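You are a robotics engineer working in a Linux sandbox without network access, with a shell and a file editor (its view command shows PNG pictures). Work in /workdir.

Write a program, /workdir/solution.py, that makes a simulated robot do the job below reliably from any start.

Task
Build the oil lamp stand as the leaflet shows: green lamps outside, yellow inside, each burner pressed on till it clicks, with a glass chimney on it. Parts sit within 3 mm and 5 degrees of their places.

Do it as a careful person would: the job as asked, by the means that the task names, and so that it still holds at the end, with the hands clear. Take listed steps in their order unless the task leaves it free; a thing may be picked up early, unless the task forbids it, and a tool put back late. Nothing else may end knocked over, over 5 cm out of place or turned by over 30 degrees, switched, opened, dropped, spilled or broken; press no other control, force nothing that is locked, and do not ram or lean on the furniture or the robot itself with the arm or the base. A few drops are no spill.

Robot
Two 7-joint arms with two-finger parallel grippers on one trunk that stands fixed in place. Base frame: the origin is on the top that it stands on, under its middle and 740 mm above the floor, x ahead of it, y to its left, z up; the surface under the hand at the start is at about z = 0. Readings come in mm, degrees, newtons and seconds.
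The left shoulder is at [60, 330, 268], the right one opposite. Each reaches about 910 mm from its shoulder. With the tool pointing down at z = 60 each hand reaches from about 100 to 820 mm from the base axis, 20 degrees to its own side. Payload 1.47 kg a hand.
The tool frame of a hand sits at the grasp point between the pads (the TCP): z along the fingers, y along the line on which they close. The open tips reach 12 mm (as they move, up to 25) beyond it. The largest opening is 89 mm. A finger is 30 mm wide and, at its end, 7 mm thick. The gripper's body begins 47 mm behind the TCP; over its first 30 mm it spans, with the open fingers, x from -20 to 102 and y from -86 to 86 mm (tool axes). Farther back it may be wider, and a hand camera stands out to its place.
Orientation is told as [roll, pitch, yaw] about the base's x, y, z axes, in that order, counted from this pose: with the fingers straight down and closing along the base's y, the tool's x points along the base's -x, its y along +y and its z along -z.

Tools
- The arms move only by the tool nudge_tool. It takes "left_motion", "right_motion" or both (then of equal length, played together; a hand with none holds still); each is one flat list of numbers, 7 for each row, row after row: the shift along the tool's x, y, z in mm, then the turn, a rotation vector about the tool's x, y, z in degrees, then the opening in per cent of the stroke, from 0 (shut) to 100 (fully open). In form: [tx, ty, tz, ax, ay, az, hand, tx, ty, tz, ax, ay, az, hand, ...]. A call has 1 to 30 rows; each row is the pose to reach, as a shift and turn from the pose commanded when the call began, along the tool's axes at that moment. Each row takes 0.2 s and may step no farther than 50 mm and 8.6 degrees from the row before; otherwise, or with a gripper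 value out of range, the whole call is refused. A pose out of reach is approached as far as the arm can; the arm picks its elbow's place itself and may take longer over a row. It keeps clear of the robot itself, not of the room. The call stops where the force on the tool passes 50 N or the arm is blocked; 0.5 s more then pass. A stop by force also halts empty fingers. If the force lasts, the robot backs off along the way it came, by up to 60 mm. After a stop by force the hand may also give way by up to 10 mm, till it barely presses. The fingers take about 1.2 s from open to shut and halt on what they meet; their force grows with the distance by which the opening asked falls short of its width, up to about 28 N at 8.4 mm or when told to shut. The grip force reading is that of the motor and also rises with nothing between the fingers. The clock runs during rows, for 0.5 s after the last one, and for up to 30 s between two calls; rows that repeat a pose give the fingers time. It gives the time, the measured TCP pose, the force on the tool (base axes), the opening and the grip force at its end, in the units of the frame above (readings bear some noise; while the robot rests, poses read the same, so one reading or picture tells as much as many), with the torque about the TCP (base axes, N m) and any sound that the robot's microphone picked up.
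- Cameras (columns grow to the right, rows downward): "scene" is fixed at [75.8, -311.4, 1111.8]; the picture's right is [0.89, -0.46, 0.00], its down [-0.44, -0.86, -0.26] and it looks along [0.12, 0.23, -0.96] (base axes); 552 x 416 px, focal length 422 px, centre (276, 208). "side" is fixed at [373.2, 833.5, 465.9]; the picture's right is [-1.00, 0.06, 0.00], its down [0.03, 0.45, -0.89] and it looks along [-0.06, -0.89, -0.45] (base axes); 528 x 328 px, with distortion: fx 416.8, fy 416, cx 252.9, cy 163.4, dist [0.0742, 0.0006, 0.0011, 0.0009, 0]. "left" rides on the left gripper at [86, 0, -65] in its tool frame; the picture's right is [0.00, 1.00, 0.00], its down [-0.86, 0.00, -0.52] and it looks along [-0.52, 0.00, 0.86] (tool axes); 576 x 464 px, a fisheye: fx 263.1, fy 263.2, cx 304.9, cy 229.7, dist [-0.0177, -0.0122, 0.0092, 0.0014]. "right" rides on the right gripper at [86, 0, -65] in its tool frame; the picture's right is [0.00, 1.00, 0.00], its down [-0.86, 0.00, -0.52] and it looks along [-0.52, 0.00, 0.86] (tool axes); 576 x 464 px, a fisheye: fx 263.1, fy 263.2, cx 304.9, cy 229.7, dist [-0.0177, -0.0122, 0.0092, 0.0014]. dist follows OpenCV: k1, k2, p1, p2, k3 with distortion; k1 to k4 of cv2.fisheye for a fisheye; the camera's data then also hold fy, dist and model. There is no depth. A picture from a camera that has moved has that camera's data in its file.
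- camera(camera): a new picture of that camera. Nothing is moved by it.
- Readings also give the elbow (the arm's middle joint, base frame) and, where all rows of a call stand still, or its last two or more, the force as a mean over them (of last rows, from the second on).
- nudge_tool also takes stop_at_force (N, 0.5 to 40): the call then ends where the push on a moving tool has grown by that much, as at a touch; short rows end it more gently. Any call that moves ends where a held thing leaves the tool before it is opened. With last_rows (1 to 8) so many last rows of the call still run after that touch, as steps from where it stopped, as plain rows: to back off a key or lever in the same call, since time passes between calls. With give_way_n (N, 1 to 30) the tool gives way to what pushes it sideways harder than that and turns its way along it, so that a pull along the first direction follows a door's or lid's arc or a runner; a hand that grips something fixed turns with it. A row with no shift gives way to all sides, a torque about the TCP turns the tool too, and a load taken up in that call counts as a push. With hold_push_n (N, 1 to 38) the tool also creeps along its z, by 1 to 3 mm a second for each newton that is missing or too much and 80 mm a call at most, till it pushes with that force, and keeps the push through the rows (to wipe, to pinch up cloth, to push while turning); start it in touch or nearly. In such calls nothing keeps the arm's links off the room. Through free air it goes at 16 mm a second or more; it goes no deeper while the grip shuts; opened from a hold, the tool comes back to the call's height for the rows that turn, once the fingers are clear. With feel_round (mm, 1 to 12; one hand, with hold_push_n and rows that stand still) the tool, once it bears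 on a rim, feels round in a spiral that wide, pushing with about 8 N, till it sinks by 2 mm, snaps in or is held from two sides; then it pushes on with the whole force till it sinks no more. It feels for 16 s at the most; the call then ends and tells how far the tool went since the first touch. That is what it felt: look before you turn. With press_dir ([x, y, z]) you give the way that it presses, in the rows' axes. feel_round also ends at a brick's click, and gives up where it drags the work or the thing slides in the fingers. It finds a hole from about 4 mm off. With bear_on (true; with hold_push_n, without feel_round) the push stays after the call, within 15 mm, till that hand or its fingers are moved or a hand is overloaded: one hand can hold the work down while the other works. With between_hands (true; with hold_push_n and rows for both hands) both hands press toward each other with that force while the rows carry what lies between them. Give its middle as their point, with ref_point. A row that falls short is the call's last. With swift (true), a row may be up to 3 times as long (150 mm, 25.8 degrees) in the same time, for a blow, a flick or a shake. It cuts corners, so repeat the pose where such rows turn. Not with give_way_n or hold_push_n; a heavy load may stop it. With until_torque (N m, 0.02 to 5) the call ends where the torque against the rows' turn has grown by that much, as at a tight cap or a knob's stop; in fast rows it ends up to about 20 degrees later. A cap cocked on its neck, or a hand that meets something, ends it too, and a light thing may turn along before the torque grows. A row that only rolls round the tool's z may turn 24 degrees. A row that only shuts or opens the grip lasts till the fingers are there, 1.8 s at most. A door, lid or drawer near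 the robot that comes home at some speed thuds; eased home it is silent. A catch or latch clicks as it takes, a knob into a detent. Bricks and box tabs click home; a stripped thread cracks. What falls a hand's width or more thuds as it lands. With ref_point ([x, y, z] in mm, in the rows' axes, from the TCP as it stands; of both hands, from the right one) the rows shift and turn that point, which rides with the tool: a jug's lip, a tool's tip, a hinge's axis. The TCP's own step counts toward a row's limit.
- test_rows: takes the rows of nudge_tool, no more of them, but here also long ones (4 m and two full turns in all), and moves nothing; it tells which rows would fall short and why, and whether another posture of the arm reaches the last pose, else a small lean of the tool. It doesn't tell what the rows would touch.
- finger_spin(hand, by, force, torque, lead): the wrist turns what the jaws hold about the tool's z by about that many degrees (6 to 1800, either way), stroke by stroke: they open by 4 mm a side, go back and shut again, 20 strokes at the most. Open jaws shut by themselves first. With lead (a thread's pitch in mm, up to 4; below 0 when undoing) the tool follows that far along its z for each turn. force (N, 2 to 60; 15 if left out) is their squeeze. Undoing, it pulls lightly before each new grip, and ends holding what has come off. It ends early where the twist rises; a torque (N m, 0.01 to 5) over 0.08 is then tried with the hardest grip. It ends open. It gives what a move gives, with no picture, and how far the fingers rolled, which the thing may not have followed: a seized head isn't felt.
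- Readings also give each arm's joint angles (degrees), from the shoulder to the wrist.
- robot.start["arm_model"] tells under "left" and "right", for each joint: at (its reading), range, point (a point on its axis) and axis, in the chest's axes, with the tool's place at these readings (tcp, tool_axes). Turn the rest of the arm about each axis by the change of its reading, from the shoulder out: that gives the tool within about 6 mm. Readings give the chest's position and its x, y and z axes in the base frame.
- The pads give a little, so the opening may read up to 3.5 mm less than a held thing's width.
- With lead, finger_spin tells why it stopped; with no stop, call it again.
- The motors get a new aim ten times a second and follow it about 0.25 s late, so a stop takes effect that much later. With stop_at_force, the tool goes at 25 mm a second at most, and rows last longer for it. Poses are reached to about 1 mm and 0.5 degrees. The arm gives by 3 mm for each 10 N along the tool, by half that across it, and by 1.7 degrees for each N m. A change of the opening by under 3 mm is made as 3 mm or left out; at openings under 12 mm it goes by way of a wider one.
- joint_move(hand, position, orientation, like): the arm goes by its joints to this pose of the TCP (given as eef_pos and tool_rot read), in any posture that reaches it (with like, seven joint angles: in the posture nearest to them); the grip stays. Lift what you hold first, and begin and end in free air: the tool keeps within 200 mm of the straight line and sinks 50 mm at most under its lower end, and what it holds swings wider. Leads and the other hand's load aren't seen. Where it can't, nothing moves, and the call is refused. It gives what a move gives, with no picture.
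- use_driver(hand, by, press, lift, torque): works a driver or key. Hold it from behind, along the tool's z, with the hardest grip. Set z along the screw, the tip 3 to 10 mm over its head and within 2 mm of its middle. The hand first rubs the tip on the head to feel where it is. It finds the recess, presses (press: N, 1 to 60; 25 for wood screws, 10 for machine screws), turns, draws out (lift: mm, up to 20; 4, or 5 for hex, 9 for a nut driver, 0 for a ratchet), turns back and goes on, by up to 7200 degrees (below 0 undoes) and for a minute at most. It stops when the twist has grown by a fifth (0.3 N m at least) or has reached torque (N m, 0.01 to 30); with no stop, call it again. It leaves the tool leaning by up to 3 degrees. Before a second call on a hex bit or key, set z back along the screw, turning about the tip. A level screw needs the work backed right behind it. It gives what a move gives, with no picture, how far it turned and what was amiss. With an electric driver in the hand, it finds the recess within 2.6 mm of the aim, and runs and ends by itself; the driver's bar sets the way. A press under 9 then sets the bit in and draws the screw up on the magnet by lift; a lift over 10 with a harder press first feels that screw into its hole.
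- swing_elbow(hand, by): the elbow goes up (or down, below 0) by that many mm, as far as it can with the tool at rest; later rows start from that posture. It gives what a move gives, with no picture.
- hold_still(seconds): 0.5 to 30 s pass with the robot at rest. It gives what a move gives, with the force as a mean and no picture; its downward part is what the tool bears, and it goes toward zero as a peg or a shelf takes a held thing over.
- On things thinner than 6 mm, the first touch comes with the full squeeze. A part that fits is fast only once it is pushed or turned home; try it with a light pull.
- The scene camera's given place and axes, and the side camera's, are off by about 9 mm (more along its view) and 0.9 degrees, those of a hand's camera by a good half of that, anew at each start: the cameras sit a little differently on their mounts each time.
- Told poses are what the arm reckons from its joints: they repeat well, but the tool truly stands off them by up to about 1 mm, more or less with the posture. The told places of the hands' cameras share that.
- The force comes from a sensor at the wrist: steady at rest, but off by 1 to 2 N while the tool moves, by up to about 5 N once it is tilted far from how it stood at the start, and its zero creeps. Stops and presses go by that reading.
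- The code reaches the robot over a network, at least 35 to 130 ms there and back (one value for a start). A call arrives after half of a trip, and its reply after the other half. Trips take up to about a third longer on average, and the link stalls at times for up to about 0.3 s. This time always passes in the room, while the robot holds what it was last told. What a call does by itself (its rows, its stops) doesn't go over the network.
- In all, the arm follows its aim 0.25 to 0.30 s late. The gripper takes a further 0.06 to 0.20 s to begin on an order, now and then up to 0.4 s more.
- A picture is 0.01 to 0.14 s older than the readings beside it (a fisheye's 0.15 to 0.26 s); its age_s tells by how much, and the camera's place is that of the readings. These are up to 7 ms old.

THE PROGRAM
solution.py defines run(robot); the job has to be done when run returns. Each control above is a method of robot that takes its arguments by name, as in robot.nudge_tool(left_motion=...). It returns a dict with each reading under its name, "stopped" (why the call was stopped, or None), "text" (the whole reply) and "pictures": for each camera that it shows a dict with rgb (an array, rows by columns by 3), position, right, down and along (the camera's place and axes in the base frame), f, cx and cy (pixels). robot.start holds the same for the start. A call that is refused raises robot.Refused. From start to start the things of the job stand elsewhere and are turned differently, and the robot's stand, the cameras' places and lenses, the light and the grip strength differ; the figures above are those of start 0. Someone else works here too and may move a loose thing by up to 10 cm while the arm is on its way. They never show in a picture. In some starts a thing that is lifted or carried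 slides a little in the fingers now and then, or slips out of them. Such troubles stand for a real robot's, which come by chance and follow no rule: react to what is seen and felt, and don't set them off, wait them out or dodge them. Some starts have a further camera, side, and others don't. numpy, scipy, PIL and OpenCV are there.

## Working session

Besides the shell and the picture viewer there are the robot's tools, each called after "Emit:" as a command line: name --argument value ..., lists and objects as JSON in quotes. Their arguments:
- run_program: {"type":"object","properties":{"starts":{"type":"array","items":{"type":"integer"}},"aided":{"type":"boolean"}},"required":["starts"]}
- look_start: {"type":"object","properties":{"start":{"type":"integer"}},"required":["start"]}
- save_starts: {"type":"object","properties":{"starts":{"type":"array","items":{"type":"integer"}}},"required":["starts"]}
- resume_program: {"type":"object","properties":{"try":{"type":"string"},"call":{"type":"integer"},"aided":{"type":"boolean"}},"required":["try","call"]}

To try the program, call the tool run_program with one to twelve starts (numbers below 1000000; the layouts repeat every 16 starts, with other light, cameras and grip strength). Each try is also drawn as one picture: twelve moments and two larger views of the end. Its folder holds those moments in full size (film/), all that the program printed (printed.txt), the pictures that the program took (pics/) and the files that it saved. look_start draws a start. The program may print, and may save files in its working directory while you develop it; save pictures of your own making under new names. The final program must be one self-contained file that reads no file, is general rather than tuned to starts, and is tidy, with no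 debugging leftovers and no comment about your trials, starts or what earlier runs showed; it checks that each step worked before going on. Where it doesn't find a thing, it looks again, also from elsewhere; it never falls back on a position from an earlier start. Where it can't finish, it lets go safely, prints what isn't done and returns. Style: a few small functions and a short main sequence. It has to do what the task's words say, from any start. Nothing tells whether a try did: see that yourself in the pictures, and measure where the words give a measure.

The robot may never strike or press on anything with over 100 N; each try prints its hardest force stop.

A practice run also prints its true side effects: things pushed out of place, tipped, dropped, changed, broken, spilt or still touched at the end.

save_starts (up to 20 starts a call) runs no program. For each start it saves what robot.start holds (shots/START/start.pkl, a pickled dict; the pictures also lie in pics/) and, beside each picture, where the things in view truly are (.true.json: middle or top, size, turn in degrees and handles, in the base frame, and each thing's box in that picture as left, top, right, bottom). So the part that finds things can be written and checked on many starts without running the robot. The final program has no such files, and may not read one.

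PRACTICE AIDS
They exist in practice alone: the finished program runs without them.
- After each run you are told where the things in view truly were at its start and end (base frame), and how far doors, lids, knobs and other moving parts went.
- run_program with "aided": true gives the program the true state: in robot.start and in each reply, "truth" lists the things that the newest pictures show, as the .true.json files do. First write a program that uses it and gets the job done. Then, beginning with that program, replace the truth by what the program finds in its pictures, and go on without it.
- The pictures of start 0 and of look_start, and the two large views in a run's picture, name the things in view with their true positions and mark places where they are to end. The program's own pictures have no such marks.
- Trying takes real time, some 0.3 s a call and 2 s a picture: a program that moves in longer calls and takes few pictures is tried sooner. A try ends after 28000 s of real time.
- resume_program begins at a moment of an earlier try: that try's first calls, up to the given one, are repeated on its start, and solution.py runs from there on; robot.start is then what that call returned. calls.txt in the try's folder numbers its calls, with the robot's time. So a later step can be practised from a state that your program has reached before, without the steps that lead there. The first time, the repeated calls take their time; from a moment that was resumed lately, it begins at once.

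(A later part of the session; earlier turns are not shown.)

```bash
cd /workdir && cat src/c_view.py src/d_hand.py
```

```text
# ---------------------------------------------------------------- pictures

def edge_field(rgb, floor):
    """The edge direction at each pixel as a doubled-angle vector; short where the edge is under the floor."""
    gx, gy = (cv2.Sobel(rgb, -1, dx, 1 - dx, scale=1 / 8) for dx in (1, 0))
    energy = (gx * gx + gy * gy).sum(2)
    return np.dstack([(gx * gx - gy * gy).sum(2), (2 * gx * gy).sum(2)]) / (energy + floor)[..., None]


def doubled(directions):
    x, y = np.moveaxis(directions, -1, 0)
    return np.stack([x * x - y * y, 2 * x * y], -1)


class View:
    """A picture with its camera; a hand's camera rides on that hand's calibrated mount."""

    def __init__(self, picture, hand=None):
        self.picture, self.hand = picture, hand
        self.rgb = picture["rgb"].astype(np.float32)
        self.told = np.eye(4)
        self.told[:3] = np.array([picture[k] for k in ("right", "down", "along", "position")]).T
        self.usable = np.zeros(self.rgb.shape[:2], np.float32)
        self.usable[3:-3, 3:-3] = 1
        if hand:
            self.tool = self.told @ inv(CAMERA)
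            self.tool[:3, 3] = hand.pose[:3, 3]
            self.told = self.tool @ CAMERA
            rows, columns = np.indices(self.usable.shape)
            self.usable *= np.hypot(columns - picture["cx"], rows - picture["cy"]) < 1.05 * picture["f"]
            self.hide(self.tool, hand_blocks(hand.width), 4 if hand.mount.any() else 20)
        self.smooth = cv2.GaussianBlur(self.rgb, None, 0.7)
        slope = sum(cv2.Sobel(self.smooth, -1, dx, 1 - dx, scale=1 / 8) ** 2 for dx in (1, 0)).sum(2)
        self.noise = np.percentile(slope[self.usable > 0], 30) + 0.05
        self.edges = edge_field(self.smooth, 8 * self.noise)

    def hide(self, place, blocks, margin=4):
        """Leaves out the part of the picture that these point clouds cover."""
        covered = np.zeros(self.usable.shape, np.uint8)
        for points in blocks:
            cv2.fillConvexPoly(covered, cv2.convexHull(self.project(moved(place, points)).astype(np.int32)), 1)
        self.usable = self.usable * (cv2.dilate(covered, np.ones((2 * margin + 1,) * 2)) == 0)

    def camera(self):
        return displaced(self.told, self.hand.mount) if self.hand else self.told

    def pixels(self, points):
        """Where points, given in the camera's frame, lie in the picture."""
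        p = self.picture
        x, y, z = np.moveaxis(points, -1, 0)
        if p.get("model") == "fisheye":
            off = np.hypot(x, y) + 1e-9
            angle = np.arctan2(off, z)
            scale = angle * np.polyval([*p["dist"][::-1], 1], np.minimum(angle, 1.3) ** 2) / off
        else:
            scale = 1 / np.maximum(z, 1)
        return np.stack([p["cx"] + p["f"] * scale * x, p["cy"] + p.get("fy", p["f"]) * scale * y], -1)

    def project(self, points):
        return self.pixels(moved(inv(self.camera()), points))

    def sees(self, uv):
        return sample(self.usable, uv) > 0.99


class Sighting:
    """A thing's outline laid over a view, and slid by up to so many pixels to where it fits best."""

    def __init__(self, thing, view, slide=0):
        self.thing, self.view = thing, view
        edges = thing.kind.outline(moved(inv(thing.pose), view.camera()[:3, 3]))
        uv = view.project(moved(thing.pose, edges[:, :3]))
        along = unit(view.project(moved(thing.pose, edges[:, :3] + 0.1 * edges[:, 3:])) - uv)
        seen = view.sees(uv[None])[0]
        self.points, self.uv, self.normals = edges[seen, :3], uv[seen], along[seen, ::-1] * (1, -1)
        self.share, self.score = seen.mean(), 0
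        if seen.any():
            shifts = np.array(list(itertools.product(range(-slide, slide + 1), repeat=2)))
            scores = (sample(view.edges, self.uv + shifts[:, None]) * doubled(self.normals)).sum(2).mean(1)
            self.uv, self.score = self.uv + shifts[scores.argmax()], scores.max()

    def snap(self, reach):
        """Moves each point across the outline onto the edge that the picture shows there."""
        steps = np.arange(-reach - 1, reach + 1.1, 0.5)
        across = self.uv[:, None] + steps[:, None] * self.normals[:, None]
        along = self.normals[:, None, ::-1] * (1, -1)
        colours = sum(sample(self.view.rgb, across + k * along, cv2.INTER_CUBIC) for k in (-1.5, -0.5, 0.5, 1.5)) / 4
        slope = np.linalg.norm(colours[:, 2:] - colours[:, :-2], axis=2)
        a, b, c = slope[:, :-2], slope[:, 1:-1], slope[:, 2:]
        merit = b * (b >= np.maximum(a, c)) / (1 + (steps[2:-2] / reach) ** 2)
        best = np.arange(len(b)), merit.argmax(1)
        between = 0.25 * (a - c)[best] / np.minimum((a - 2 * b + c)[best], -1e-6)
        self.uv = self.uv + (steps[2:-2][best[1]] + between)[:, None] * self.normals
        self.weights = merit[best] ** 2 / (merit[best] ** 2 + 30 * self.view.noise)

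    def misses(self, change):
        """The outline's distances from its edges, once the thing and the camera are displaced."""
        to_camera = inv(displaced(self.view.camera(), change[6:])) @ displaced(self.thing.pose, change[:6])
        return ((self.view.pixels(moved(to_camera, self.points)) - self.uv) * self.normals).sum(1)


def fit(things, views, spread, slide, hands=()):
    """Moves the things, and the camera mounts of these hands, till outlines and pictures agree.
    spread: how far the things may be expected to be off, along and about their own axes."""
    unknowns = [*things, *hands]
    stiffness = 1 / np.maximum([*spread] * len(things) + [5, 5, 5, 0.6, 0.6, 0.6] * len(hands), 1e-3) ** 2
    total = np.concatenate([np.zeros(6 * len(things))] + [hand.mount for hand in hands])
    for reach in (3, 2.5, 2, 1.5, 1.5):
        terms = []
        for thing, view in itertools.product(things, views):
            sighting = Sighting(thing, view, slide if reach == 3 else 0)
            if sighting.share > 0.2 and sighting.score > 0.1:
                sighting.snap(reach)
                misses = sighting.misses(np.zeros(12))
                slopes = np.zeros((len(misses), len(total)))
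                for offset, owner in ((0, thing), (6, view.hand)):
                    for k in range(6 * (owner in unknowns)):
                        nudged = sighting.misses(0.01 * np.eye(12)[offset + k])
                        slopes[:, 6 * unknowns.index(owner) + k] = (nudged - misses) / 0.01
                terms.append((misses, slopes, sighting.weights))
        if not terms:
            return
        misses, slopes, weights = map(np.concatenate, zip(*terms))
        step = np.zeros(len(total))
        for tolerance in np.geomspace(10, reach / 4, 8):
            weighted = slopes.T * weights / (1 + ((misses + slopes @ step) / tolerance) ** 2)
            step = -np.linalg.solve(weighted @ slopes + np.diag(stiffness), weighted @ misses + stiffness * total)
        total += step
        for thing, change in zip(things, step.reshape(-1, 6)):
            thing.pose = displaced(thing.pose, change)
        for hand, mount in zip(hands, total.reshape(-1, 6)[len(things):]):
            hand.mount = mount.copy()


def likeness(thing, views, slide=0):
    """How well the thing's outline agrees with the pictures, from 0 to 1; near views count most."""
    sightings = [Sighting(thing, view, slide) for view in views]
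    weights = [(s.share > (0.2 if thing.kind.length else 0.4)) * s.share / np.sum((s.view.told - thing.pose)[:3, 3] ** 2) for s in sightings]
    return np.dot(weights, [s.score for s in sightings]) / (sum(weights) + 1e-12)


# ---------------------------------------------------------------- the hands

STROKE = 88.8
CAMERA = pose(86.3, 0, -64.7) @ pose(pitch=-31.1) @ pose(yaw=90)


def tip_reach(width):
    """How far the finger tips stand out beyond the TCP; they advance as they shut."""
    return np.sqrt(2989 - (width / 2 - 9.4) ** 2) - 30


def hand_blocks(width):
    """Fingers, knuckles, links and body as point clouds in the tool frame."""
    tip, half = tip_reach(width), width / 2
    finger = [(15, 7, 0, 15), (15, 13, 15, 38), (19, 20, 38, 52), (12, 33, 52, 62), (12, 45, 62, 78)]
    blocks = [block((-x, x), (s * half, s * (half + y)), (tip - a, tip - b))
              for x, y, a, b in finger for s in (1, -1)]
    return blocks + [block((-22, 22), (y, y + 26), (-47, -100), 25) for y in range(-52, 52, 26)]


def hand_points(width):
    camera = block((70, 110), (-16, 16), (-56, -95), 20)
    wrist = block((-42, 42), (-55, 55), (-90, -260), 60)
    return np.concatenate(hand_blocks(width) + [camera, wrist])


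class Hand:
    """One arm. Long moves are planned in polar poses about its shoulder: radius,
    azimuth (outward is positive), height, wrist turn and lean about the closing line."""

    def __init__(self, robot, name):
        self.robot, self.name = robot, name
        self.side = 1 if name == "left" else -1
        self.shoulder = np.array([*robot.start["arm_model"][name]["point"][0][:2], robot.start["chest position"][2]])
        self.mount = np.zeros(6)
        self.opening = STROKE
        self.held, self.grip, self.clicked = None, None, False
        self.read(robot.start)
        self.aim = self.pose

    def read(self, reply):
        def value(key):
            return np.array(reply[f"{self.name}_{key}"], float)
        self.pose = pose(*value("eef_pos"), *value("tool_rot")) @ DOWN
        self.force, self.width, self.joints = value("force"), float(value("width")), value("joint angles")
        self.clicked |= bool(re.search(r"heard:.*(snap|click)", reply["text"]))
        self.stopped, self.fell_short = bool(reply["stopped"]), "out of reach" in reply["text"]

    def rows(self, poses):
        opening = 100 * min(self.opening / STROKE, 1)
        return {f"{self.name}_motion": [float(v) for p in poses for v in (*difference(self.aim, p), opening)]}

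    def play(self, poses, **options):
        """Runs through the poses; tells whether the hand came to their end."""
        for first in range(0, len(poses), 30):
            part = poses[first:first + 30]
            self.read(self.robot.nudge_tool(**self.rows(part), **options))
            if self.stopped or self.fell_short:
                self.aim = self.pose
                return False
            self.aim = part[-1]
        return True

    def line(self, goal, step=30):
        change = difference(self.aim, goal)
        count = int(max(np.linalg.norm(change[:3]) / step, np.linalg.norm(change[3:]) / 7)) + 1
        return [displaced(self.aim, change * (k + 1) / count) for k in range(count)]

    def follow(self, poses):
        """A move through free air."""
        if not self.play(poses + poses[-1:]):
            raise (Trouble if self.stopped else NoWay)(f"the {self.name} hand was held up on its way")
        self.aim = displaced(self.aim, 0.5 * difference(self.aim, self.pose))

    def glide(self, goal, step=30):
        self.follow(self.line(goal, step))

    def swing(self, polar):
        """Goes by the joints to a polar pose, with the elbow up."""
        radius, azimuth, _, turn, lean = polar
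        goal = self.place_of(polar)
        like = [-azimuth, (radius - 480) / 5, 0, 205 - radius / 4.8, 0, 80, turn - 180]
        try:
            self.read(self.robot.joint_move(
                hand=self.name, position=goal[:3, 3].tolist(), orientation=[0, float(lean), float(heading(goal))],
                like=[float(angle) for angle in like]))
        except self.robot.Refused:
            return self.follow(self.arc(self.polar(), polar))
        self.aim = self.pose
        if self.stopped:
            raise Trouble(f"the {self.name} hand was held up on its way")

    def jaws(self, opening):
        self.opening = opening
        self.play([self.aim])

    def reaches(self, poses):
        return "fall short" not in self.robot.test_rows(**self.rows(poses))["text"]

    def wrist(self, tool):
        """Where the forearm meets the wrist, with the tool at this pose."""
        axis = tool[:3, 2]
        top = tool[:3, 3] - 247 * axis
        inward = (self.shoulder - top) * (1, 1, 0)
        return top + 76 * unit(inward - (inward @ axis) * axis)

    def spans(self, tool):
        """Whether the pose is neither too far from the shoulder nor too near to either shoulder or the table."""
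        wrist, other = self.wrist(tool) - self.shoulder, pose(*self.shoulder * (1, -1, 1))
        return np.hypot(*wrist[:2]) > 98 and np.linalg.norm(wrist) < 640 and wrist[2] > -150 and apart(tool, other) > 215

    def place_of(self, polar):
        radius, azimuth, z, turn, lean = polar
        a = np.radians(azimuth)
        x, y = self.shoulder[:2] + radius * np.array([np.cos(a), self.side * np.sin(a)])
        return pose(x, y, z, 0, lean, self.side * (azimuth + turn)) @ DOWN

    def polar_of(self, tool, near=170):
        x, y = tool[:2, 3] - self.shoulder[:2]
        azimuth = np.degrees(np.arctan2(self.side * y, x))
        turn = near + wrap(self.side * heading(tool) - azimuth - near)
        lean = np.degrees(np.arcsin(tool[2, 0]))
        return np.array([np.hypot(x, y), azimuth, tool[2, 3], turn, lean])

    def polar(self):
        return self.polar_of(self.aim, near=self.joints[6] + 180)

    def arc(self, a, b):
        """The poses on the way between two polar poses."""
        d = b - a
        length = np.linalg.norm([d[0], d[2], np.radians(d[1]) * max(a[0], b[0])])
        count = int(max(length / 35, np.hypot(d[1] + d[3], d[4]) / 7.5)) + 1
        return [self.place_of(a + d * (k + 1) / count) for k in range(count)]

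    def look(self):
        self.read(self.robot.hold_still(seconds=0.5))
        return View(self.robot.camera(camera=self.name)["pictures"][self.name], self)
```

```bash
cd /workdir && cat src/e_room.py src/f_survey.py
```

```text
# ---------------------------------------------------------------- the room

class Room:
    """What is known of the table: the leaflet, the loose parts and the stand as built so far."""

    def __init__(self, hands, leaflet):
        self.hands, self.leaflet = hands, leaflet
        self.fixed = [Solid(pose(*hand.shoulder[:2]), 0, 0, 50, 330) for hand in hands]
        self.fixed += [Solid(pose(), 0, 0, 45, 110), Solid(pose(-10), 75, 25, 0, 120), Solid(pose(-70), 40, 0, 25, 700)]
        self.loose, self.built, self.clutter = [], [], []
        self.stock = {"post": 2, "rail": 1, "tank": 4, "burner": 4, "lamp": 0, "chimney": 4}
        self.unclicked = False

    def lying(self, kind):
        """The loose parts of a kind, from left to right."""
        return sorted((thing for thing in self.loose if thing.kind.name == kind.name), key=lambda thing: -thing.pose[1, 3])

    def placed(self, kind):
        """The parts of a kind on the stand, from left to right."""
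        return sorted((thing for thing in self.built if thing.kind is kind), key=lambda thing: -thing.pose[1, 3])

    def missing(self, kind):
        return self.stock[kind.name] > len(self.lying(kind) + self.placed(kind))

    def empty_slots(self, kind):
        """The places on the stand that can take a part of this kind now, from left to right."""
        if kind is POST:
            slots = [Slot(kind, (peg,), pose()) for peg in self.placed(PEG)]
        elif kind is RAIL:
            slots = [Slot(kind, posts, pose(z=62)) for posts in itertools.combinations(self.placed(POST), 2)]
        elif kind is CHIMNEY:
            slots = [Slot(kind, (lamp,), pose(z=62.2)) for lamp in self.placed(LAMP)]
        else:
            slots = [Slot(kind, (rail,), pose(x, 0, 2), "green" if abs(x) > 80 else "yellow")
                     for rail in self.placed(RAIL) for x in sorted(HOLES, key=lambda x: -x * rail.pose[1, 0])]
        return [slot for slot in slots
                if all(thing.supports != slot.supports or apart(thing.pose, slot.pose()) > 20 for thing in self.built)]

    def free_slots(self, kind):
        """Roomy places on the bare table, first those that both hands reach."""
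        grid = table_grid(0, 10)
        gap = self.clearance(grid)
        rating = np.minimum(gap, 100) - 0.1 * np.linalg.norm(grid - (250, 0, 0), axis=2)
        peaks = (rating == ndimage.maximum_filter(rating, 9)) & (gap > 50) & (grid[..., 0] > 160)
        return [Slot(kind, (), pose(*spot)) for spot in grid[peaks][np.argsort(-rating[peaks])][:5]]

    def solids(self, but=()):
        return self.fixed + self.clutter + [thing.solid() for thing in self.loose + self.built if thing not in but]

    def clearance(self, points, but=()):
        """The distance of each point from the nearest thing on the table, or from the wall."""
        u, v, z = np.moveaxis(moved(inv(self.leaflet), points), -1, 0)
        gap = np.minimum(200 - u, np.maximum.reduce([0.5 * z - 0.866 * u, abs(v) - 215, z - 265]))
        for solid in self.solids(but):
            gap = np.minimum(gap, np.maximum(aside(solid, points), z - solid.top))
        return gap


def aside(solid, points):
    """The horizontal distance of points from a solid."""
    x, y, _ = np.moveaxis(abs(moved(inv(solid.pose), points)), -1, 0)
    return np.hypot(np.maximum(x - solid.half_x, 0), np.maximum(y - solid.half_y, 0)) - solid.radius


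def room_for(hand, room, poses, opening=None, load=None, but=()):
    """The clearance of the hand, its wrist and its load at each of the poses."""
    points = hand_points(hand.width if opening is None else opening)
    if load is not None:
        points = np.concatenate([points, load])
    wrists = np.array([hand.wrist(p) for p in poses])
    return np.minimum(room.clearance(np.array([moved(p, points) for p in poses]), but).min(1),
                      room.clearance(wrists - (0, 0, 60), but))


def route(hand, room, goal):
    """The polar stops of a clear way to the goal: up, round and down again."""
    start = hand.polar()
    load = moved(hand.grip, np.concatenate(hand.held.blocks())) if hand.held else None
    ways = []
    for rise, widest in itertools.product((0, 70, 140, -70), (700, 560, 400, 260, 200)):
        height = min(max(start[2], goal[2]) + rise, 400)
        stops = [start] + [np.array([min(max(q[0], 230), widest), q[1], height, *q[3:]]) for q in (start, goal)] + [goal]
        if all(hand.spans(hand.place_of(q)) for q in stops[1:3]):
            gaps = room_for(hand, room, [p for a, b in zip(stops, stops[1:]) for p in hand.arc(a, b)], load=load)
            if gaps.min() >= min(25, gaps[0] - 1, gaps[-1] - 1):
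                return stops
            ways.append((gaps.min(), stops))
    gap, stops = max(ways, key=lambda way: way[0], default=(0, None))
    if gap < 8:
        raise NoWay(f"no clear way for the {hand.name} hand")
    return stops


def travel(hand, room, goal):
    start, up, over, goal = route(hand, room, np.array(goal, float))
    if np.linalg.norm(up - start) > 3:
        hand.follow(hand.arc(start, up))
    legs = int(abs(over[1] - up[1]) / 55) + 1
    for k in range(legs):
        hand.swing(up + (over - up) * (k + 1) / legs)
    if np.linalg.norm(goal - over) > 3:
        hand.follow(hand.arc(over, goal))


def park(hand, room):
    """Draws the hand back beside its shoulder, out of the other hand's way."""
    spots = [np.array([230, azimuth, 340, 90, 0]) for azimuth in (60, 90, 30)]
    spot = max(spots, key=lambda q: min(room_for(hand, room, [hand.place_of(q)])[0], 50))
    if np.linalg.norm(hand.polar() - spot) > 15:
        travel(hand, room, spot)


# ---------------------------------------------------------------- finding things

def plan_views(views, measure, grid):
    """What each view shows of a measure at the grid's points; NaN where it doesn't see them."""
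    places = [view.project(grid) for view in views]
    return np.array([np.where(view.sees(uv), sample(measure(view), uv), np.nan) for view, uv in zip(views, places)])


def vote(views, test, grid):
    """The share of the views in which each grid point passes a test on its colour."""
    votes = plan_views(views, lambda view: test(*tint(view)).astype(np.float32), grid)
    return (np.nansum(votes, 0) / (np.isfinite(votes).sum(0) + 0.3)).astype(np.float32)


def tint(view):
    """How much redder than green, and how much greener than blue, each pixel is than the table."""
    uv = view.project(table_grid(0, 20)[15:36, 15:78])
    logs = np.log(view.smooth + 5)
    table = sample(logs, uv)[view.sees(uv)]
    red, green, blue = np.moveaxis(logs - (np.median(table, 0) if len(table) > 50 else 0), -1, 0)
    return red - green, green - blue


def match(image, grid, pattern, angles):
    """Where and how turned pattern(x, y), a map of +1, 0 and -1, fits a plan view best."""
    step = grid[1, 0, 0] - grid[0, 0, 0]
    span = np.arange(-(420 // step), 420 // step + 1) * step
    x, y = np.meshgrid(span, span, indexing="ij")
    found = []
    for angle in angles:
        c, s = np.cos(np.radians(angle)), np.sin(np.radians(angle))
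        kernel = pattern(c * x + s * y, c * y - s * x).astype(np.float32)
        kernel = kernel / np.where(kernel > 0, (kernel > 0).sum(), (kernel < 0).sum()).astype(np.float32)
        score = cv2.filter2D(image, -1, kernel, borderType=cv2.BORDER_CONSTANT)
        at = np.unravel_index(score.argmax(), score.shape)
        found.append((score[at], pose(*grid[at][:2], yaw=angle)))
    return max(found, key=lambda f: f[0])[1]


def find_leaflet(views):
    """The middle of the leaflet's lower edge, with x toward the wall behind it."""
    def brightness(view):
        grey = cv2.morphologyEx(view.rgb.mean(2), cv2.MORPH_CLOSE, np.ones((13, 13)))
        uv = view.project(grid[40:90, 60:165])
        return grey / np.percentile(sample(grey, uv)[view.sees(uv)], 40)

    def pattern(x, y):
        sheet = (0 < x) & (x < 50) & (abs(y) < 215)
        return 1 * sheet - ((-50 < x) & (x < 0) & (abs(y) < 400)) - ((0 < x) & (x < 90) & (abs(abs(y) - 325) < 90))

    grid = table_grid(0, 8)
    white = np.nan_to_num(np.clip(np.fmin.reduce(plan_views(views, brightness, grid)) * 5 - 6.5, -0.5, 0.5))
    return match(cv2.morphologyEx(white, cv2.MORPH_CLOSE, np.ones((7, 7))), grid, pattern, range(-80, 81, 2))


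def refine_leaflet(views, room):
    sheet = Thing(LEAFLET, room.leaflet)
    for slide in (16, 4):
        fit([sheet], views, (30, 30, 0, 0, 0, 5), slide)
    print('  leaflet', difference(room.leaflet, sheet.pose).round(), round(likeness(sheet, views), 2), end='')  #dbg
    if likeness(sheet, views) > LEAFLET.faintest:
        room.leaflet = sheet.pose


def find_board(kind, views, test):
    def pattern(x, y):
        beyond = np.maximum(abs(x) - kind.length / 2, abs(y) - kind.width / 2)
        return 1 * (beyond < 0) - ((0 < beyond) & (beyond < 30))

    grid = table_grid(kind.height * 0.7, 4)
    return Thing(kind, match(vote(views, test, grid), grid, pattern, range(0, 180, 2)))


def plan_edges(views, grid):
    """The edges at the grid's height on which the views agree; near views count most."""
    field, weight = 0, 0.3
    for view in views:
        near = np.float32(400 ** 2 / np.sum((grid - view.told[:3, 3]) ** 2, -1))
        uv = view.project(grid)
        seen = cv2.erode(np.float32(view.sees(uv)), None) * near ** 2
        field, weight = field + edge_field(sample(view.smooth, uv), 15 * view.noise) * seen[..., None], weight + seen
    return field / weight[..., None]


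def guesses(kind, views, room):
    """Parts at the places on the free table where the views show this kind's rim or, if it lies, its outline."""
    radius, height = kind.rim
    edges = kind.outline(np.array([0.1, 0, 900])) if kind.tilt else ring(0, height, radius, 200)
    grid, yaws = table_grid(height, 2), range(0, 360, 10 if kind.tilt else 360)
    field, scores = plan_edges(views, grid), []
    for turn in (pose(yaw=yaw) for yaw in yaws):
        kernel = np.zeros((65, 65, 2), np.float32)
        cells = np.round(moved(turn, edges[:, :3])[:, :2].T / 2).astype(int) + 32
        np.add.at(kernel, tuple(cells), doubled(moved(turn, edges[:, 3:])[:, :2]) / len(edges))
        kernel = cv2.GaussianBlur(kernel, None, 0.6)
        scores.append(sum(cv2.filter2D(field[..., k], -1, kernel[..., k]) * (1, -1)[k] for k in (0, 1)))
    scores = np.array(scores) * (room.clearance(grid * (1, 1, 0)) > 10)
    peaks = np.argwhere((scores == ndimage.maximum_filter(scores, (7, 11, 11), mode="wrap")) & (scores > 0.05))
    peaks = sorted(peaks, key=lambda peak: -scores[tuple(peak)])[:8 if kind.tilt else 24]
    return [Thing(kind, pose(*grid[i, j, :2], yaw=yaws[k])) for k, i, j in peaks]


def find_small_parts(views, room, kinds):
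    """Adds the parts of these kinds that are missing, the most convincing first."""
    things = [thing for kind in kinds if room.missing(kind) for thing in guesses(kind, views, room)]
    for thing in things:
        if thing.kind.tilt:
            fit([thing], views, FALLEN, 3)
    for score, thing in sorted(((likeness(thing, views, 1), thing) for thing in things), key=lambda rated: -rated[0]):
        if score > thing.kind.faintest and room.missing(thing.kind) and room.clearance(thing.pose[:3, 3] + (0, 0, 5)) > 12:
            fit([thing], views, ON_TABLE, 1)
            if thing.kind.name in ("tank", "lamp"):
                thing.colour = colour_of(thing, views)
            room.loose.append(thing)
            print(thing.kind.name[:2] + (thing.colour or ' ')[0] + str(thing.kind.tilt or ''), *thing.pose[:2, 3].round().astype(int), '%.2f' % score, end=', ')  #dbg


def colour_of(tank, views):
    body = moved(tank.pose, block((-14, 14), (-14, 14), (30, 30), 7))[None]
    return "green" if np.nanmedian(plan_views(views, lambda view: tint(view)[0], body)) < -0.3 else "yellow"


def find_clutter(views, room):
    """Brightly coloured things that are none of the parts."""
    grid = table_grid(30, 4)
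    bright = vote(views, lambda redder, greener: (greener > 0.25) | (redder < -0.3), grid) > 0.5
    labels, count = ndimage.label(ndimage.binary_opening(bright & (room.clearance(grid * (1, 1, 0)) > 15), iterations=2))
    for label in range(1, count + 1):
        centre, radius = cv2.minEnclosingCircle(np.float32(grid[labels == label][:, :2]))
        if 15 < radius < 90:
            room.clutter.append(Solid(pose(*centre), 0, 0, radius + 10, 120))
            print('cl', np.round(centre), round(radius), end='')  #dbg


def tour(hand, room):
    """Pictures of this hand's side of the table, from a wide and a narrow ring."""
    spots = [(340, 60, 290, 90, 0)] + [(520, azimuth, 290, 90, 0) for azimuth in (45, 15, -15, -45)]
    spots += [(330, -60, 290, 90, 0), (230, -80, 290, 250, 0)] + [(340, azimuth, 290, 250, 0) for azimuth in (-65, -35, 0, 35, 70)]
    views = []
    for spot in map(np.array, spots):
        while spot[0] > 240 and room_for(hand, room, [hand.place_of(spot)])[0] < 30:
            spot[0] -= 40
        if room_for(hand, room, [hand.place_of(spot)])[0] >= 30:
            with suppress(NoWay):
                travel(hand, room, spot)
                views.append(hand.look())
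    park(hand, room)
    return views


def find_stand(views, room):
    """Finds the foot; what is built on it goes where the foot has gone."""
    foot = find_board(FOOT, views, lambda redder, greener: (redder > 0.3) & (greener > 0.1))
    fit([foot], views, ON_TABLE, 8)
    print('  foot', foot.pose[:2, 3].round(1), round(heading(foot.pose), 1), round(likeness(foot, views), 2), TRUE(foot))  #dbg
    if likeness(foot, views) < FOOT.faintest / (1 + bool(room.built)):
        raise Trouble("the foot is not to be seen")
    before = heading(room.built[0].pose) if room.built else 90
    foot.pose = pose(*foot.pose[:2, 3], yaw=before + wrap(heading(foot.pose) - before, 180))
    if not room.built:
        room.built = [foot] + [Thing(PEG, foot.pose @ pose(x, 0, FOOT_TOP)) for x in PEGS]
    elif np.linalg.norm(difference(room.built[0].pose, foot.pose) * (1, 1, 0, 0, 0, 3)) > 6:
        shift = foot.pose @ inv(room.built[0].pose)
        for thing in room.built:
            thing.pose = shift @ thing.pose


def check_stand(views, room):
    """Strikes off the parts that are no longer seen on the stand, from the top down, and adds those that are."""
    for thing in room.built[:2:-1]:
        if not any(thing in other.supports for other in room.built):
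            print('+%s %.2f' % (thing.kind.name[:2], likeness(thing, views, 2)), end=' ')  #dbg
            if likeness(thing, views, 2) < 0.9 * thing.kind.faintest:
                room.built.remove(thing)
    for kind in (POST, RAIL, LAMP, TANK, CHIMNEY):
        for slot in room.empty_slots(kind):
            thing = Thing(kind, slot.pose(), slot.colour, slot.supports)
            print('-%s %.2f' % (thing.kind.name[:2], likeness(thing, views, 2)), end=' ')  #dbg
            if room.missing(kind) and likeness(thing, views, 2) > 1.3 * kind.faintest:
                room.built.append(thing)
    print()  #dbg


def calibrate(hand, room, views):
    """Refines the camera's mount with low views round a part, as near as those in which it will work."""
    things = [thing for thing in room.loose if thing.kind is not CHIMNEY]
    best = pose(*hand.shoulder) @ pose(350, -100 * hand.side)
    views = [view for view in views if view.hand is hand]
    for thing in sorted(things, key=lambda thing: apart(thing.pose, best)):
        radius, azimuth = hand.polar_of(thing.pose)[:2]
        spots = [(radius, azimuth, 135, turn, 0) for turn in (30, 120, 210, 300)]
        poses = [hand.place_of(spot) for spot in spots]
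        if radius > 230 and hand.spans(poses[0]) and room_for(hand, room, poses).min() > 25:
            for spot in spots:
                with suppress(NoWay):
                    travel(hand, room, spot)
                    views.append(hand.look())
            break
    fit(things, views, ON_TABLE, 2, [hand])
    print('  mount', hand.mount.round(2), CALL())  #dbg
    park(hand, room)


def find_rail(views, room):
    """The first time, the rail also serves to calibrate the hands' cameras."""
    rail = find_board(RAIL, views, lambda redder, greener: (greener > 0.3) & (0 < redder) & (redder < 0.35))
    for slide in (12, 4):
        fit([rail], views, ON_TABLE, slide, () if room.built else room.hands)
    print('  rail', rail.pose[:2, 3].round(1), round(heading(rail.pose), 1), round(likeness(rail, views), 2), TRUE(rail), [h.mount.round(2) for h in room.hands])  #dbg
    if likeness(rail, views) > RAIL.faintest:
        room.loose.append(rail)


def survey(room):
    """Looks over the whole table and finds everything anew."""
    for hand in room.hands:
        park(hand, room)
    views = [view for hand in room.hands for view in tour(hand, room)]
    room.loose, room.clutter = [], []
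    if room.missing(RAIL):
        find_rail(views, room)
    refine_leaflet(views, room)
    find_stand(views, room)
    check_stand(views, room)
    kinds = POST, TANK, BURNER, LAMP, CHIMNEY
    find_small_parts(views, room, kinds)
    find_small_parts(views, room, [fallen(kind, tilt) for kind in kinds for tilt in TILTS[kind.name]])
    find_clutter(views, room)
    print(CALL())  #dbg
    return views
```

```bash
cd /workdir && cat src/g_build.py
```

```text
# ---------------------------------------------------------------- planning a move

LEANS, STEEPEST = (0, 15, -15, 30, -28), 63


def grip_pose(kind, place, yaw, lean):
    """The tool's pose when it holds a part at this place."""
    height = kind.tips + 15 * abs(np.sin(np.radians(lean))) + 10 * np.cos(np.radians(lean))
    return pose(*place[:3, 3] + (0, 0, height), 0, lean, yaw) @ DOWN @ pose(z=10 - tip_reach(kind.width))


def way_down(hand, kind, tool):
    """From the pose that looks at a place straight down to it."""
    return [raised(tool, height) for height in (110, 70, 30, 0)]


def way_to_seat(hand, kind, tool):
    """From the pose that looks past the held part at its seat down to the seat."""
    polar = hand.polar_of(tool)
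    if kind is RAIL:
        lookout = polar + (0, 0, 150, 90 if polar[3] < 170 else -90, 0)
        return [hand.place_of(lookout), *hand.arc(lookout, polar + (0, 0, 150, 0, 0))[2::3], raised(tool, 60), tool]
    above = raised(tool, kind.height + 25)
    return [pose(*-40 * unit(tool[:2, 0])) @ above, above, raised(tool, 30), tool]


def rated_ways(hand, room, kind, place, lean, way, margin, but):
    """The (cost, poses) of each way to hold a part at this place, the roomiest and easiest first."""
    found = []
    for yaw in heading(place) + np.arange(0, 360, 360 if kind.tilt else 180 if kind.length else 15):
        poses = way(hand, kind, grip_pose(kind, place, yaw, lean))
        radius, _, _, turn, _ = hand.polar_of(poses[-1])
        if 5 < turn < 335 and all(map(hand.spans, poses)):
            gap = room_for(hand, room, poses, kind.width + 2 * margin, but=but).min()
            if gap > 3:
                cramp = 320 - radius - np.hypot(*(hand.wrist(poses[-1]) - hand.shoulder)[:2])
                strain = abs(turn - 110) / 200 + radius / 500 + max(radius - 620, 0) / 12 + max(cramp, 0) / 10
                found.append((60 / min(gap, 30) + strain, poses))
    return sorted(found, key=lambda rated: rated[0])


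def takes(hand, room, thing, lean):
    return rated_ways(hand, room, thing.kind, thing.pose, lean, way_down, 10, [thing, *thing.supports])


def puts(hand, room, thing, slot, lean):
    """A part that was taken lying is turned upright, as far as the hand can lean."""
    way, lean = way_to_seat if slot.supports else way_down, min(lean + thing.kind.tilt, STEEPEST)
    return rated_ways(hand, room, slot.kind, slot.pose(), lean, way, 5, [thing, *slot.supports])


def plans(room, thing, slot):
    """The (hand, lean) with which the thing can be both taken and put in the slot, the easiest first."""
    if thing.kind.tilt:
        groups = [[lean] for lean in sorted(LEANS)]
    else:
        groups = [LEANS[:3], LEANS[3:4] if thing.kind is RAIL else LEANS[3:]]
    for leans in groups:
        found = []
        for lean, hand in itertools.product(leans, room.hands):
            take = takes(hand, room, thing, lean)
            put = take and puts(hand, room, thing, slot, lean)
            if put:
                found.append((abs(lean) / 3 + take[0][0] + put[0][0], (hand, lean)))
        print('  plans', ' '.join('%s%d:%.0f' % (h.name[0], l, c) for c, (h, l) in sorted(found, key=lambda r: r[0])[:3]))  #dbg
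        yield from (plan for _, plan in sorted(found, key=lambda rated: rated[0]))


# ---------------------------------------------------------------- taking and putting

def locate(thing, view, spread, slide):
    """Where a near view shows the thing; it must be about where it is expected."""
    seen = Thing(thing.kind, thing.pose)
    fit([seen], [view], spread, slide)
    print('    see', thing.kind.name, difference(thing.pose, seen.pose).round(1), round(likeness(seen, [view]), 2), TRUE(seen), CALL())  #dbg
    if likeness(seen, [view]) < 0.8 * thing.kind.faintest:
        raise Trouble(f"the {thing.kind.name} is not where it was")
    return seen.pose


def arrive(hand, room, ways):
    """Travels to the start of the first way that the arm can go through; gives the tool's heading at its end."""
    for other in room.hands:
        if other is not hand and ways:
            park(other, room)
    for _, poses in ways[:6]:
        with suppress(NoWay):
            travel(hand, room, hand.polar_of(poses[0]))
            if hand.reaches(poses):
                return heading(poses[-1])
    raise NoWay(f"the {hand.name} hand can't get there")


def take(hand, room, thing, lean):
    kind = thing.kind
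    hand.opening = kind.width + 20
    yaw = arrive(hand, room, takes(hand, room, thing, lean))
    hand.jaws(kind.width + 20)
    thing.pose = locate(thing, hand.look(), ON_TABLE, 12)
    if kind.length:
        yaw += wrap(heading(thing.pose) - yaw, 180)
    tool = grip_pose(kind, thing.pose, yaw, lean)
    hand.glide(raised(tool, 70))
    if not hand.play(hand.line(tool, 10) + [tool], stop_at_force=8):
        raise Trouble(f"something is in the way of the {kind.name}")
    hand.jaws(0)
    print('    grip', hand.width, hand.force, CALL())  #dbg
    if abs(hand.width - kind.width) > 4:
        raise Trouble(f"the {kind.name} is not in the {hand.name} hand")
    (room.built if thing.supports else room.loose).remove(thing)
    hand.held, hand.grip, hand.clicked = thing, inv(hand.pose) @ pose(*thing.pose[:3, 3], yaw=heading(hand.pose)), False
    hand.grip[1, 3] = 0
    if thing.supports:
        hand.glide(raised(hand.pose, kind.depth + 4), 2)
    hand.glide(raised(tool, 110), 20)


def note_slide(hand, view):
    """Corrects the grip where a picture shows that the held part has slid down in the fingers."""
    kind, place = hand.held.kind, view.tool @ hand.grip
    score, slide = max((likeness(Thing(kind, raised(place, -by)), [view], 1), by) for by in np.arange(-2, 20, 0.5))
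    print('    slid', slide, round(score, 2), TRUE(Thing(kind, raised(place, -slide))), CALL())  #dbg
    if score > kind.faintest and slide > 2:
        hand.grip = inv(view.tool) @ raised(place, 1 - slide)


def aim_at(hand, room, slot, yaw):
    """Looks past the held part at what is to bear it; gives the part's pose on its seat."""
    view = hand.look()
    note_slide(hand, view)
    view.hide(view.tool @ hand.grip, hand.held.blocks(), 6)
    for other in room.built:
        if other.supports == slot.supports:
            view.hide(other.pose, other.blocks())
    for support in slot.supports:
        support.pose = locate(support, view, ON_STAND, 8)
    place = slot.pose()
    if slot.kind.length:
        yaw += wrap(heading(place) - yaw, 180)
    return pose(*place[:3, 3], yaw=yaw)


def press(hand, limit, done):
    """Pushes down in small steps till done() or up to a force, and eases off again.
    The springy arm would tip what it presses on, so each step also steers against side force and drift."""
    start, rest, steer = hand.pose, hand.force, np.zeros(3)
    slant = 0.4 * unit((hand.shoulder - start[:3, 3]) * (1, 1, 0))
    for _ in range(40):
        force, drift = hand.force - rest, (hand.pose - start)[:3, 3]
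        if done() or force[2] > limit:
            break
        if force[2] > 1:
            steer += (0.2 * force - 0.4 * drift) * (1, 1, 0)
        spring = max(hand.pose[2, 3] - hand.aim[2, 3], 0)
        spring += min(1 + 0.3 * spring, 2.5)
        if not hand.play([pose(*steer + spring * slant + (0, 0, drift[2] - spring)) @ start] * 2):
            break
    print('    press', drift.round(1), force.round(1), hand.width, hand.clicked, CALL())  #dbg
    hand.play(hand.line(hand.pose, 3))


def lower(hand, place):
    """Lowers the held part onto its seat; tells whether it got there."""
    def seated():
        return (hand.pose @ hand.grip)[2, 3] < place[2, 3] + 2.3

    tool = place @ inv(hand.grip)
    hand.glide(raised(tool, hand.held.kind.depth + 5), 15)
    hand.play(hand.line(tool, 1.5), stop_at_force=3)
    print('    touch', difference(tool, hand.pose).round(1), hand.force, CALL())  #dbg
    if not seated():
        note_slide(hand, hand.look())
    if not seated():
        press(hand, 6, seated)
    return seated()


def let_go(hand, rise):
    hand.jaws(hand.width + 10)
    hand.held = None
    hand.glide(raised(hand.aim, rise), 20)


def join(hand, room, tank):
    """Presses the held burner on till it clicks, unless it slides in the fingers; gives the lamp."""
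    lamp, low = Thing(LAMP, tank.pose, tank.colour), hand.pose[2, 3] - 6
    room.loose[room.loose.index(tank)] = lamp
    for name, change in (("tank", -1), ("burner", -1), ("lamp", 1)):
        room.stock[name] += change
    press(hand, 38, lambda: hand.clicked or hand.pose[2, 3] < low)
    room.unclicked = not hand.clicked
    return lamp


def put(hand, room, slot, lean):
    """Sets the held part on its seat and looks whether it sits there."""
    kind = slot.kind
    place = aim_at(hand, room, slot, arrive(hand, room, puts(hand, room, hand.held, slot, lean)))
    tool = place @ inv(hand.grip)
    hand.glide(raised(tool, hand.aim[2, 3] - tool[2, 3]))
    if not any(lower(hand, place @ pose(*shift)) for shift in ((0, 0), (1.8, 0), (-1.8, 0), (0, 1.8), (0, -1.8))):
        raise Trouble(f"the {kind.name} doesn't go onto its seat")
    if kind is BURNER:
        thing = join(hand, room, *slot.supports)
    else:
        thing = Thing(kind, place, slot.colour, slot.supports)
        room.built.append(thing)
    let_go(hand, kind.height + 45)
    locate(thing, hand.look(), (2, 2, 2, 2, 2, 0.5), 5)


def set_down(hand, room, slot, lean):
    """Lowers the held part onto the bare table till it touches."""
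    arrive(hand, room, puts(hand, room, hand.held, slot, lean))
    hand.glide(raised(hand.aim, -80), 15)
    hand.play(hand.line(raised(hand.aim, -42), 1.5), stop_at_force=3)
    x, y, _ = moved(hand.pose, (0, 0, tip_reach(hand.width) - 10))
    print('    down', hand.pose[:3, 3].round(1), hand.force, CALL())  #dbg
    room.loose.append(Thing(slot.kind, pose(x, y, yaw=heading(hand.pose)), hand.held.colour))
    let_go(hand, 100)


def carry(room, things, slots):
    """Brings the first of the things that can be handled to one of the slots; tells whether there was one."""
    for thing, slot in itertools.product(things, slots):
        print(thing.kind.name, thing.pose[:2, 3].round(), '->', slot.pose()[:3, 3].round(), CALL(), end='')  #dbg
        for hand, lean in plans(room, thing, slot):
            with suppress(NoWay):
                take(hand, room, thing, lean)
            if hand.held:
                (put if slot.supports else set_down)(hand, room, slot, lean)
                return True
    return False


def fill(room, slot):
    """Brings a fitting part to the slot; one that lies or stands badly is first stood on a free spot."""
    def parts(most_tilt):
        return [thing for thing in room.lying(slot.kind) if thing.colour == slot.colour and thing.kind.tilt <= most_tilt]

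    if not (carry(room, parts(0), [slot])
            or carry(room, parts(180), room.free_slots(slot.kind)) and carry(room, parts(0), [slot])):
        raise Trouble(f"no {slot.kind.name} can be brought to its place")


def click(room, lamp):
    """Presses on the burner's rim with both finger tips till it clicks."""
    ways = {hand: takes(hand, room, lamp, 0) for hand in room.hands}
    hand = min(ways, key=lambda hand: ways[hand][0][0] if ways[hand] else np.inf)
    yaw = arrive(hand, room, ways[hand])
    lamp.pose = locate(lamp, hand.look(), ON_TABLE, 12)
    rim = pose(*lamp.pose[:2, 3], LAMP.rim[1], yaw=yaw) @ DOWN @ pose(z=-tip_reach(33))
    hand.glide(raised(rim, 20))
    hand.jaws(33)
    hand.glide(raised(rim, 2), 6)
    hand.clicked = False
    press(hand, 38, lambda: hand.clicked)
    room.unclicked = not hand.clicked
    hand.opening = BURNER.width + 10
    hand.glide(raised(hand.aim, 60), 5)
    if room.unclicked:
        raise Trouble("a burner doesn't click")


def free_hand(hand, room):
    """Gets the hand out of whatever it was doing; a part that it still holds goes back on the table."""
    hand.jaws(0 if hand.held else min(hand.width + 10, STROKE))
    if hand.width < 4:
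        hand.held = None
    hand.play(hand.line(raised(hand.aim, np.clip(260 - hand.aim[2, 3], 0, 100)), 15))
    if hand.held:
        kind = hand.held.kind.upright or hand.held.kind
        for slot in [Slot(kind, (), hand.held.pose)] if kind is RAIL else room.free_slots(kind):
            with suppress(NoWay):
                return set_down(hand, room, slot, hand.polar()[4] - hand.held.kind.tilt)
        raise Trouble(f"the {hand.name} hand finds no place for the {kind.name}")


# ---------------------------------------------------------------- the job

def fill_all(room, kind):
    for slot in room.empty_slots(kind):
        fill(room, slot)


def fit_burner(room):
    """One move toward the next lamp. The stand is too loose to press on: the click shakes tanks out of the rail.
    So a tank is lifted out, takes its burner backed by the table, and goes back."""
    lamps, tanks = room.lying(LAMP), room.lying(TANK)
    if lamps and room.unclicked:
        click(room, lamps[0])
    elif slots := [slot for slot in room.empty_slots(LAMP) for lamp in lamps if slot.colour == lamp.colour]:
        fill(room, slots[0])
    elif tanks and not tanks[0].kind.tilt:
        fill(room, Slot(BURNER, (tanks[0],), pose(z=52.4)))
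    elif not carry(room, tanks or room.placed(TANK), room.free_slots(TANK)):
        raise Trouble("no tank is at hand for a burner")


def build(room):
    """Does what is still to be done, in the leaflet's order."""
    fill_all(room, POST)
    fill_all(room, RAIL)
    if not room.stock["lamp"]:
        fill_all(room, TANK)
    while len(room.placed(LAMP)) < 4:
        fit_burner(room)
    fill_all(room, CHIMNEY)


def not_done(room):
    wanted = (POST, 2), (RAIL, 1), (LAMP, 4), (CHIMNEY, 4)
    return [f"{count - len(room.placed(kind))} of {count} {kind.name}s" for kind, count in wanted
            if len(room.placed(kind)) < count]


def run(robot):
    hands = [Hand(robot, name) for name in ("left", "right")]
    pictures = robot.start["pictures"]
    room = Room(hands, find_leaflet([View(pictures["scene"])] + [View(pictures[hand.name], hand) for hand in hands]))
    for attempt in range(8):
        try:
            for hand in hands * bool(attempt):
                free_hand(hand, room)
            views = survey(room)
            if not not_done(room):
                return print("The stand is built.")
            for hand in hands * (not attempt):
                calibrate(hand, room, views)
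            build(room)
        except Trouble as trouble:
            print(f"Looking again: {trouble}.")
    for hand in hands:
        with suppress(Trouble):
            free_hand(hand, room)
            park(hand, room)
    print("Not in place:", ", ".join(not_done(room)) or "nothing, but the last look is lacking")
```

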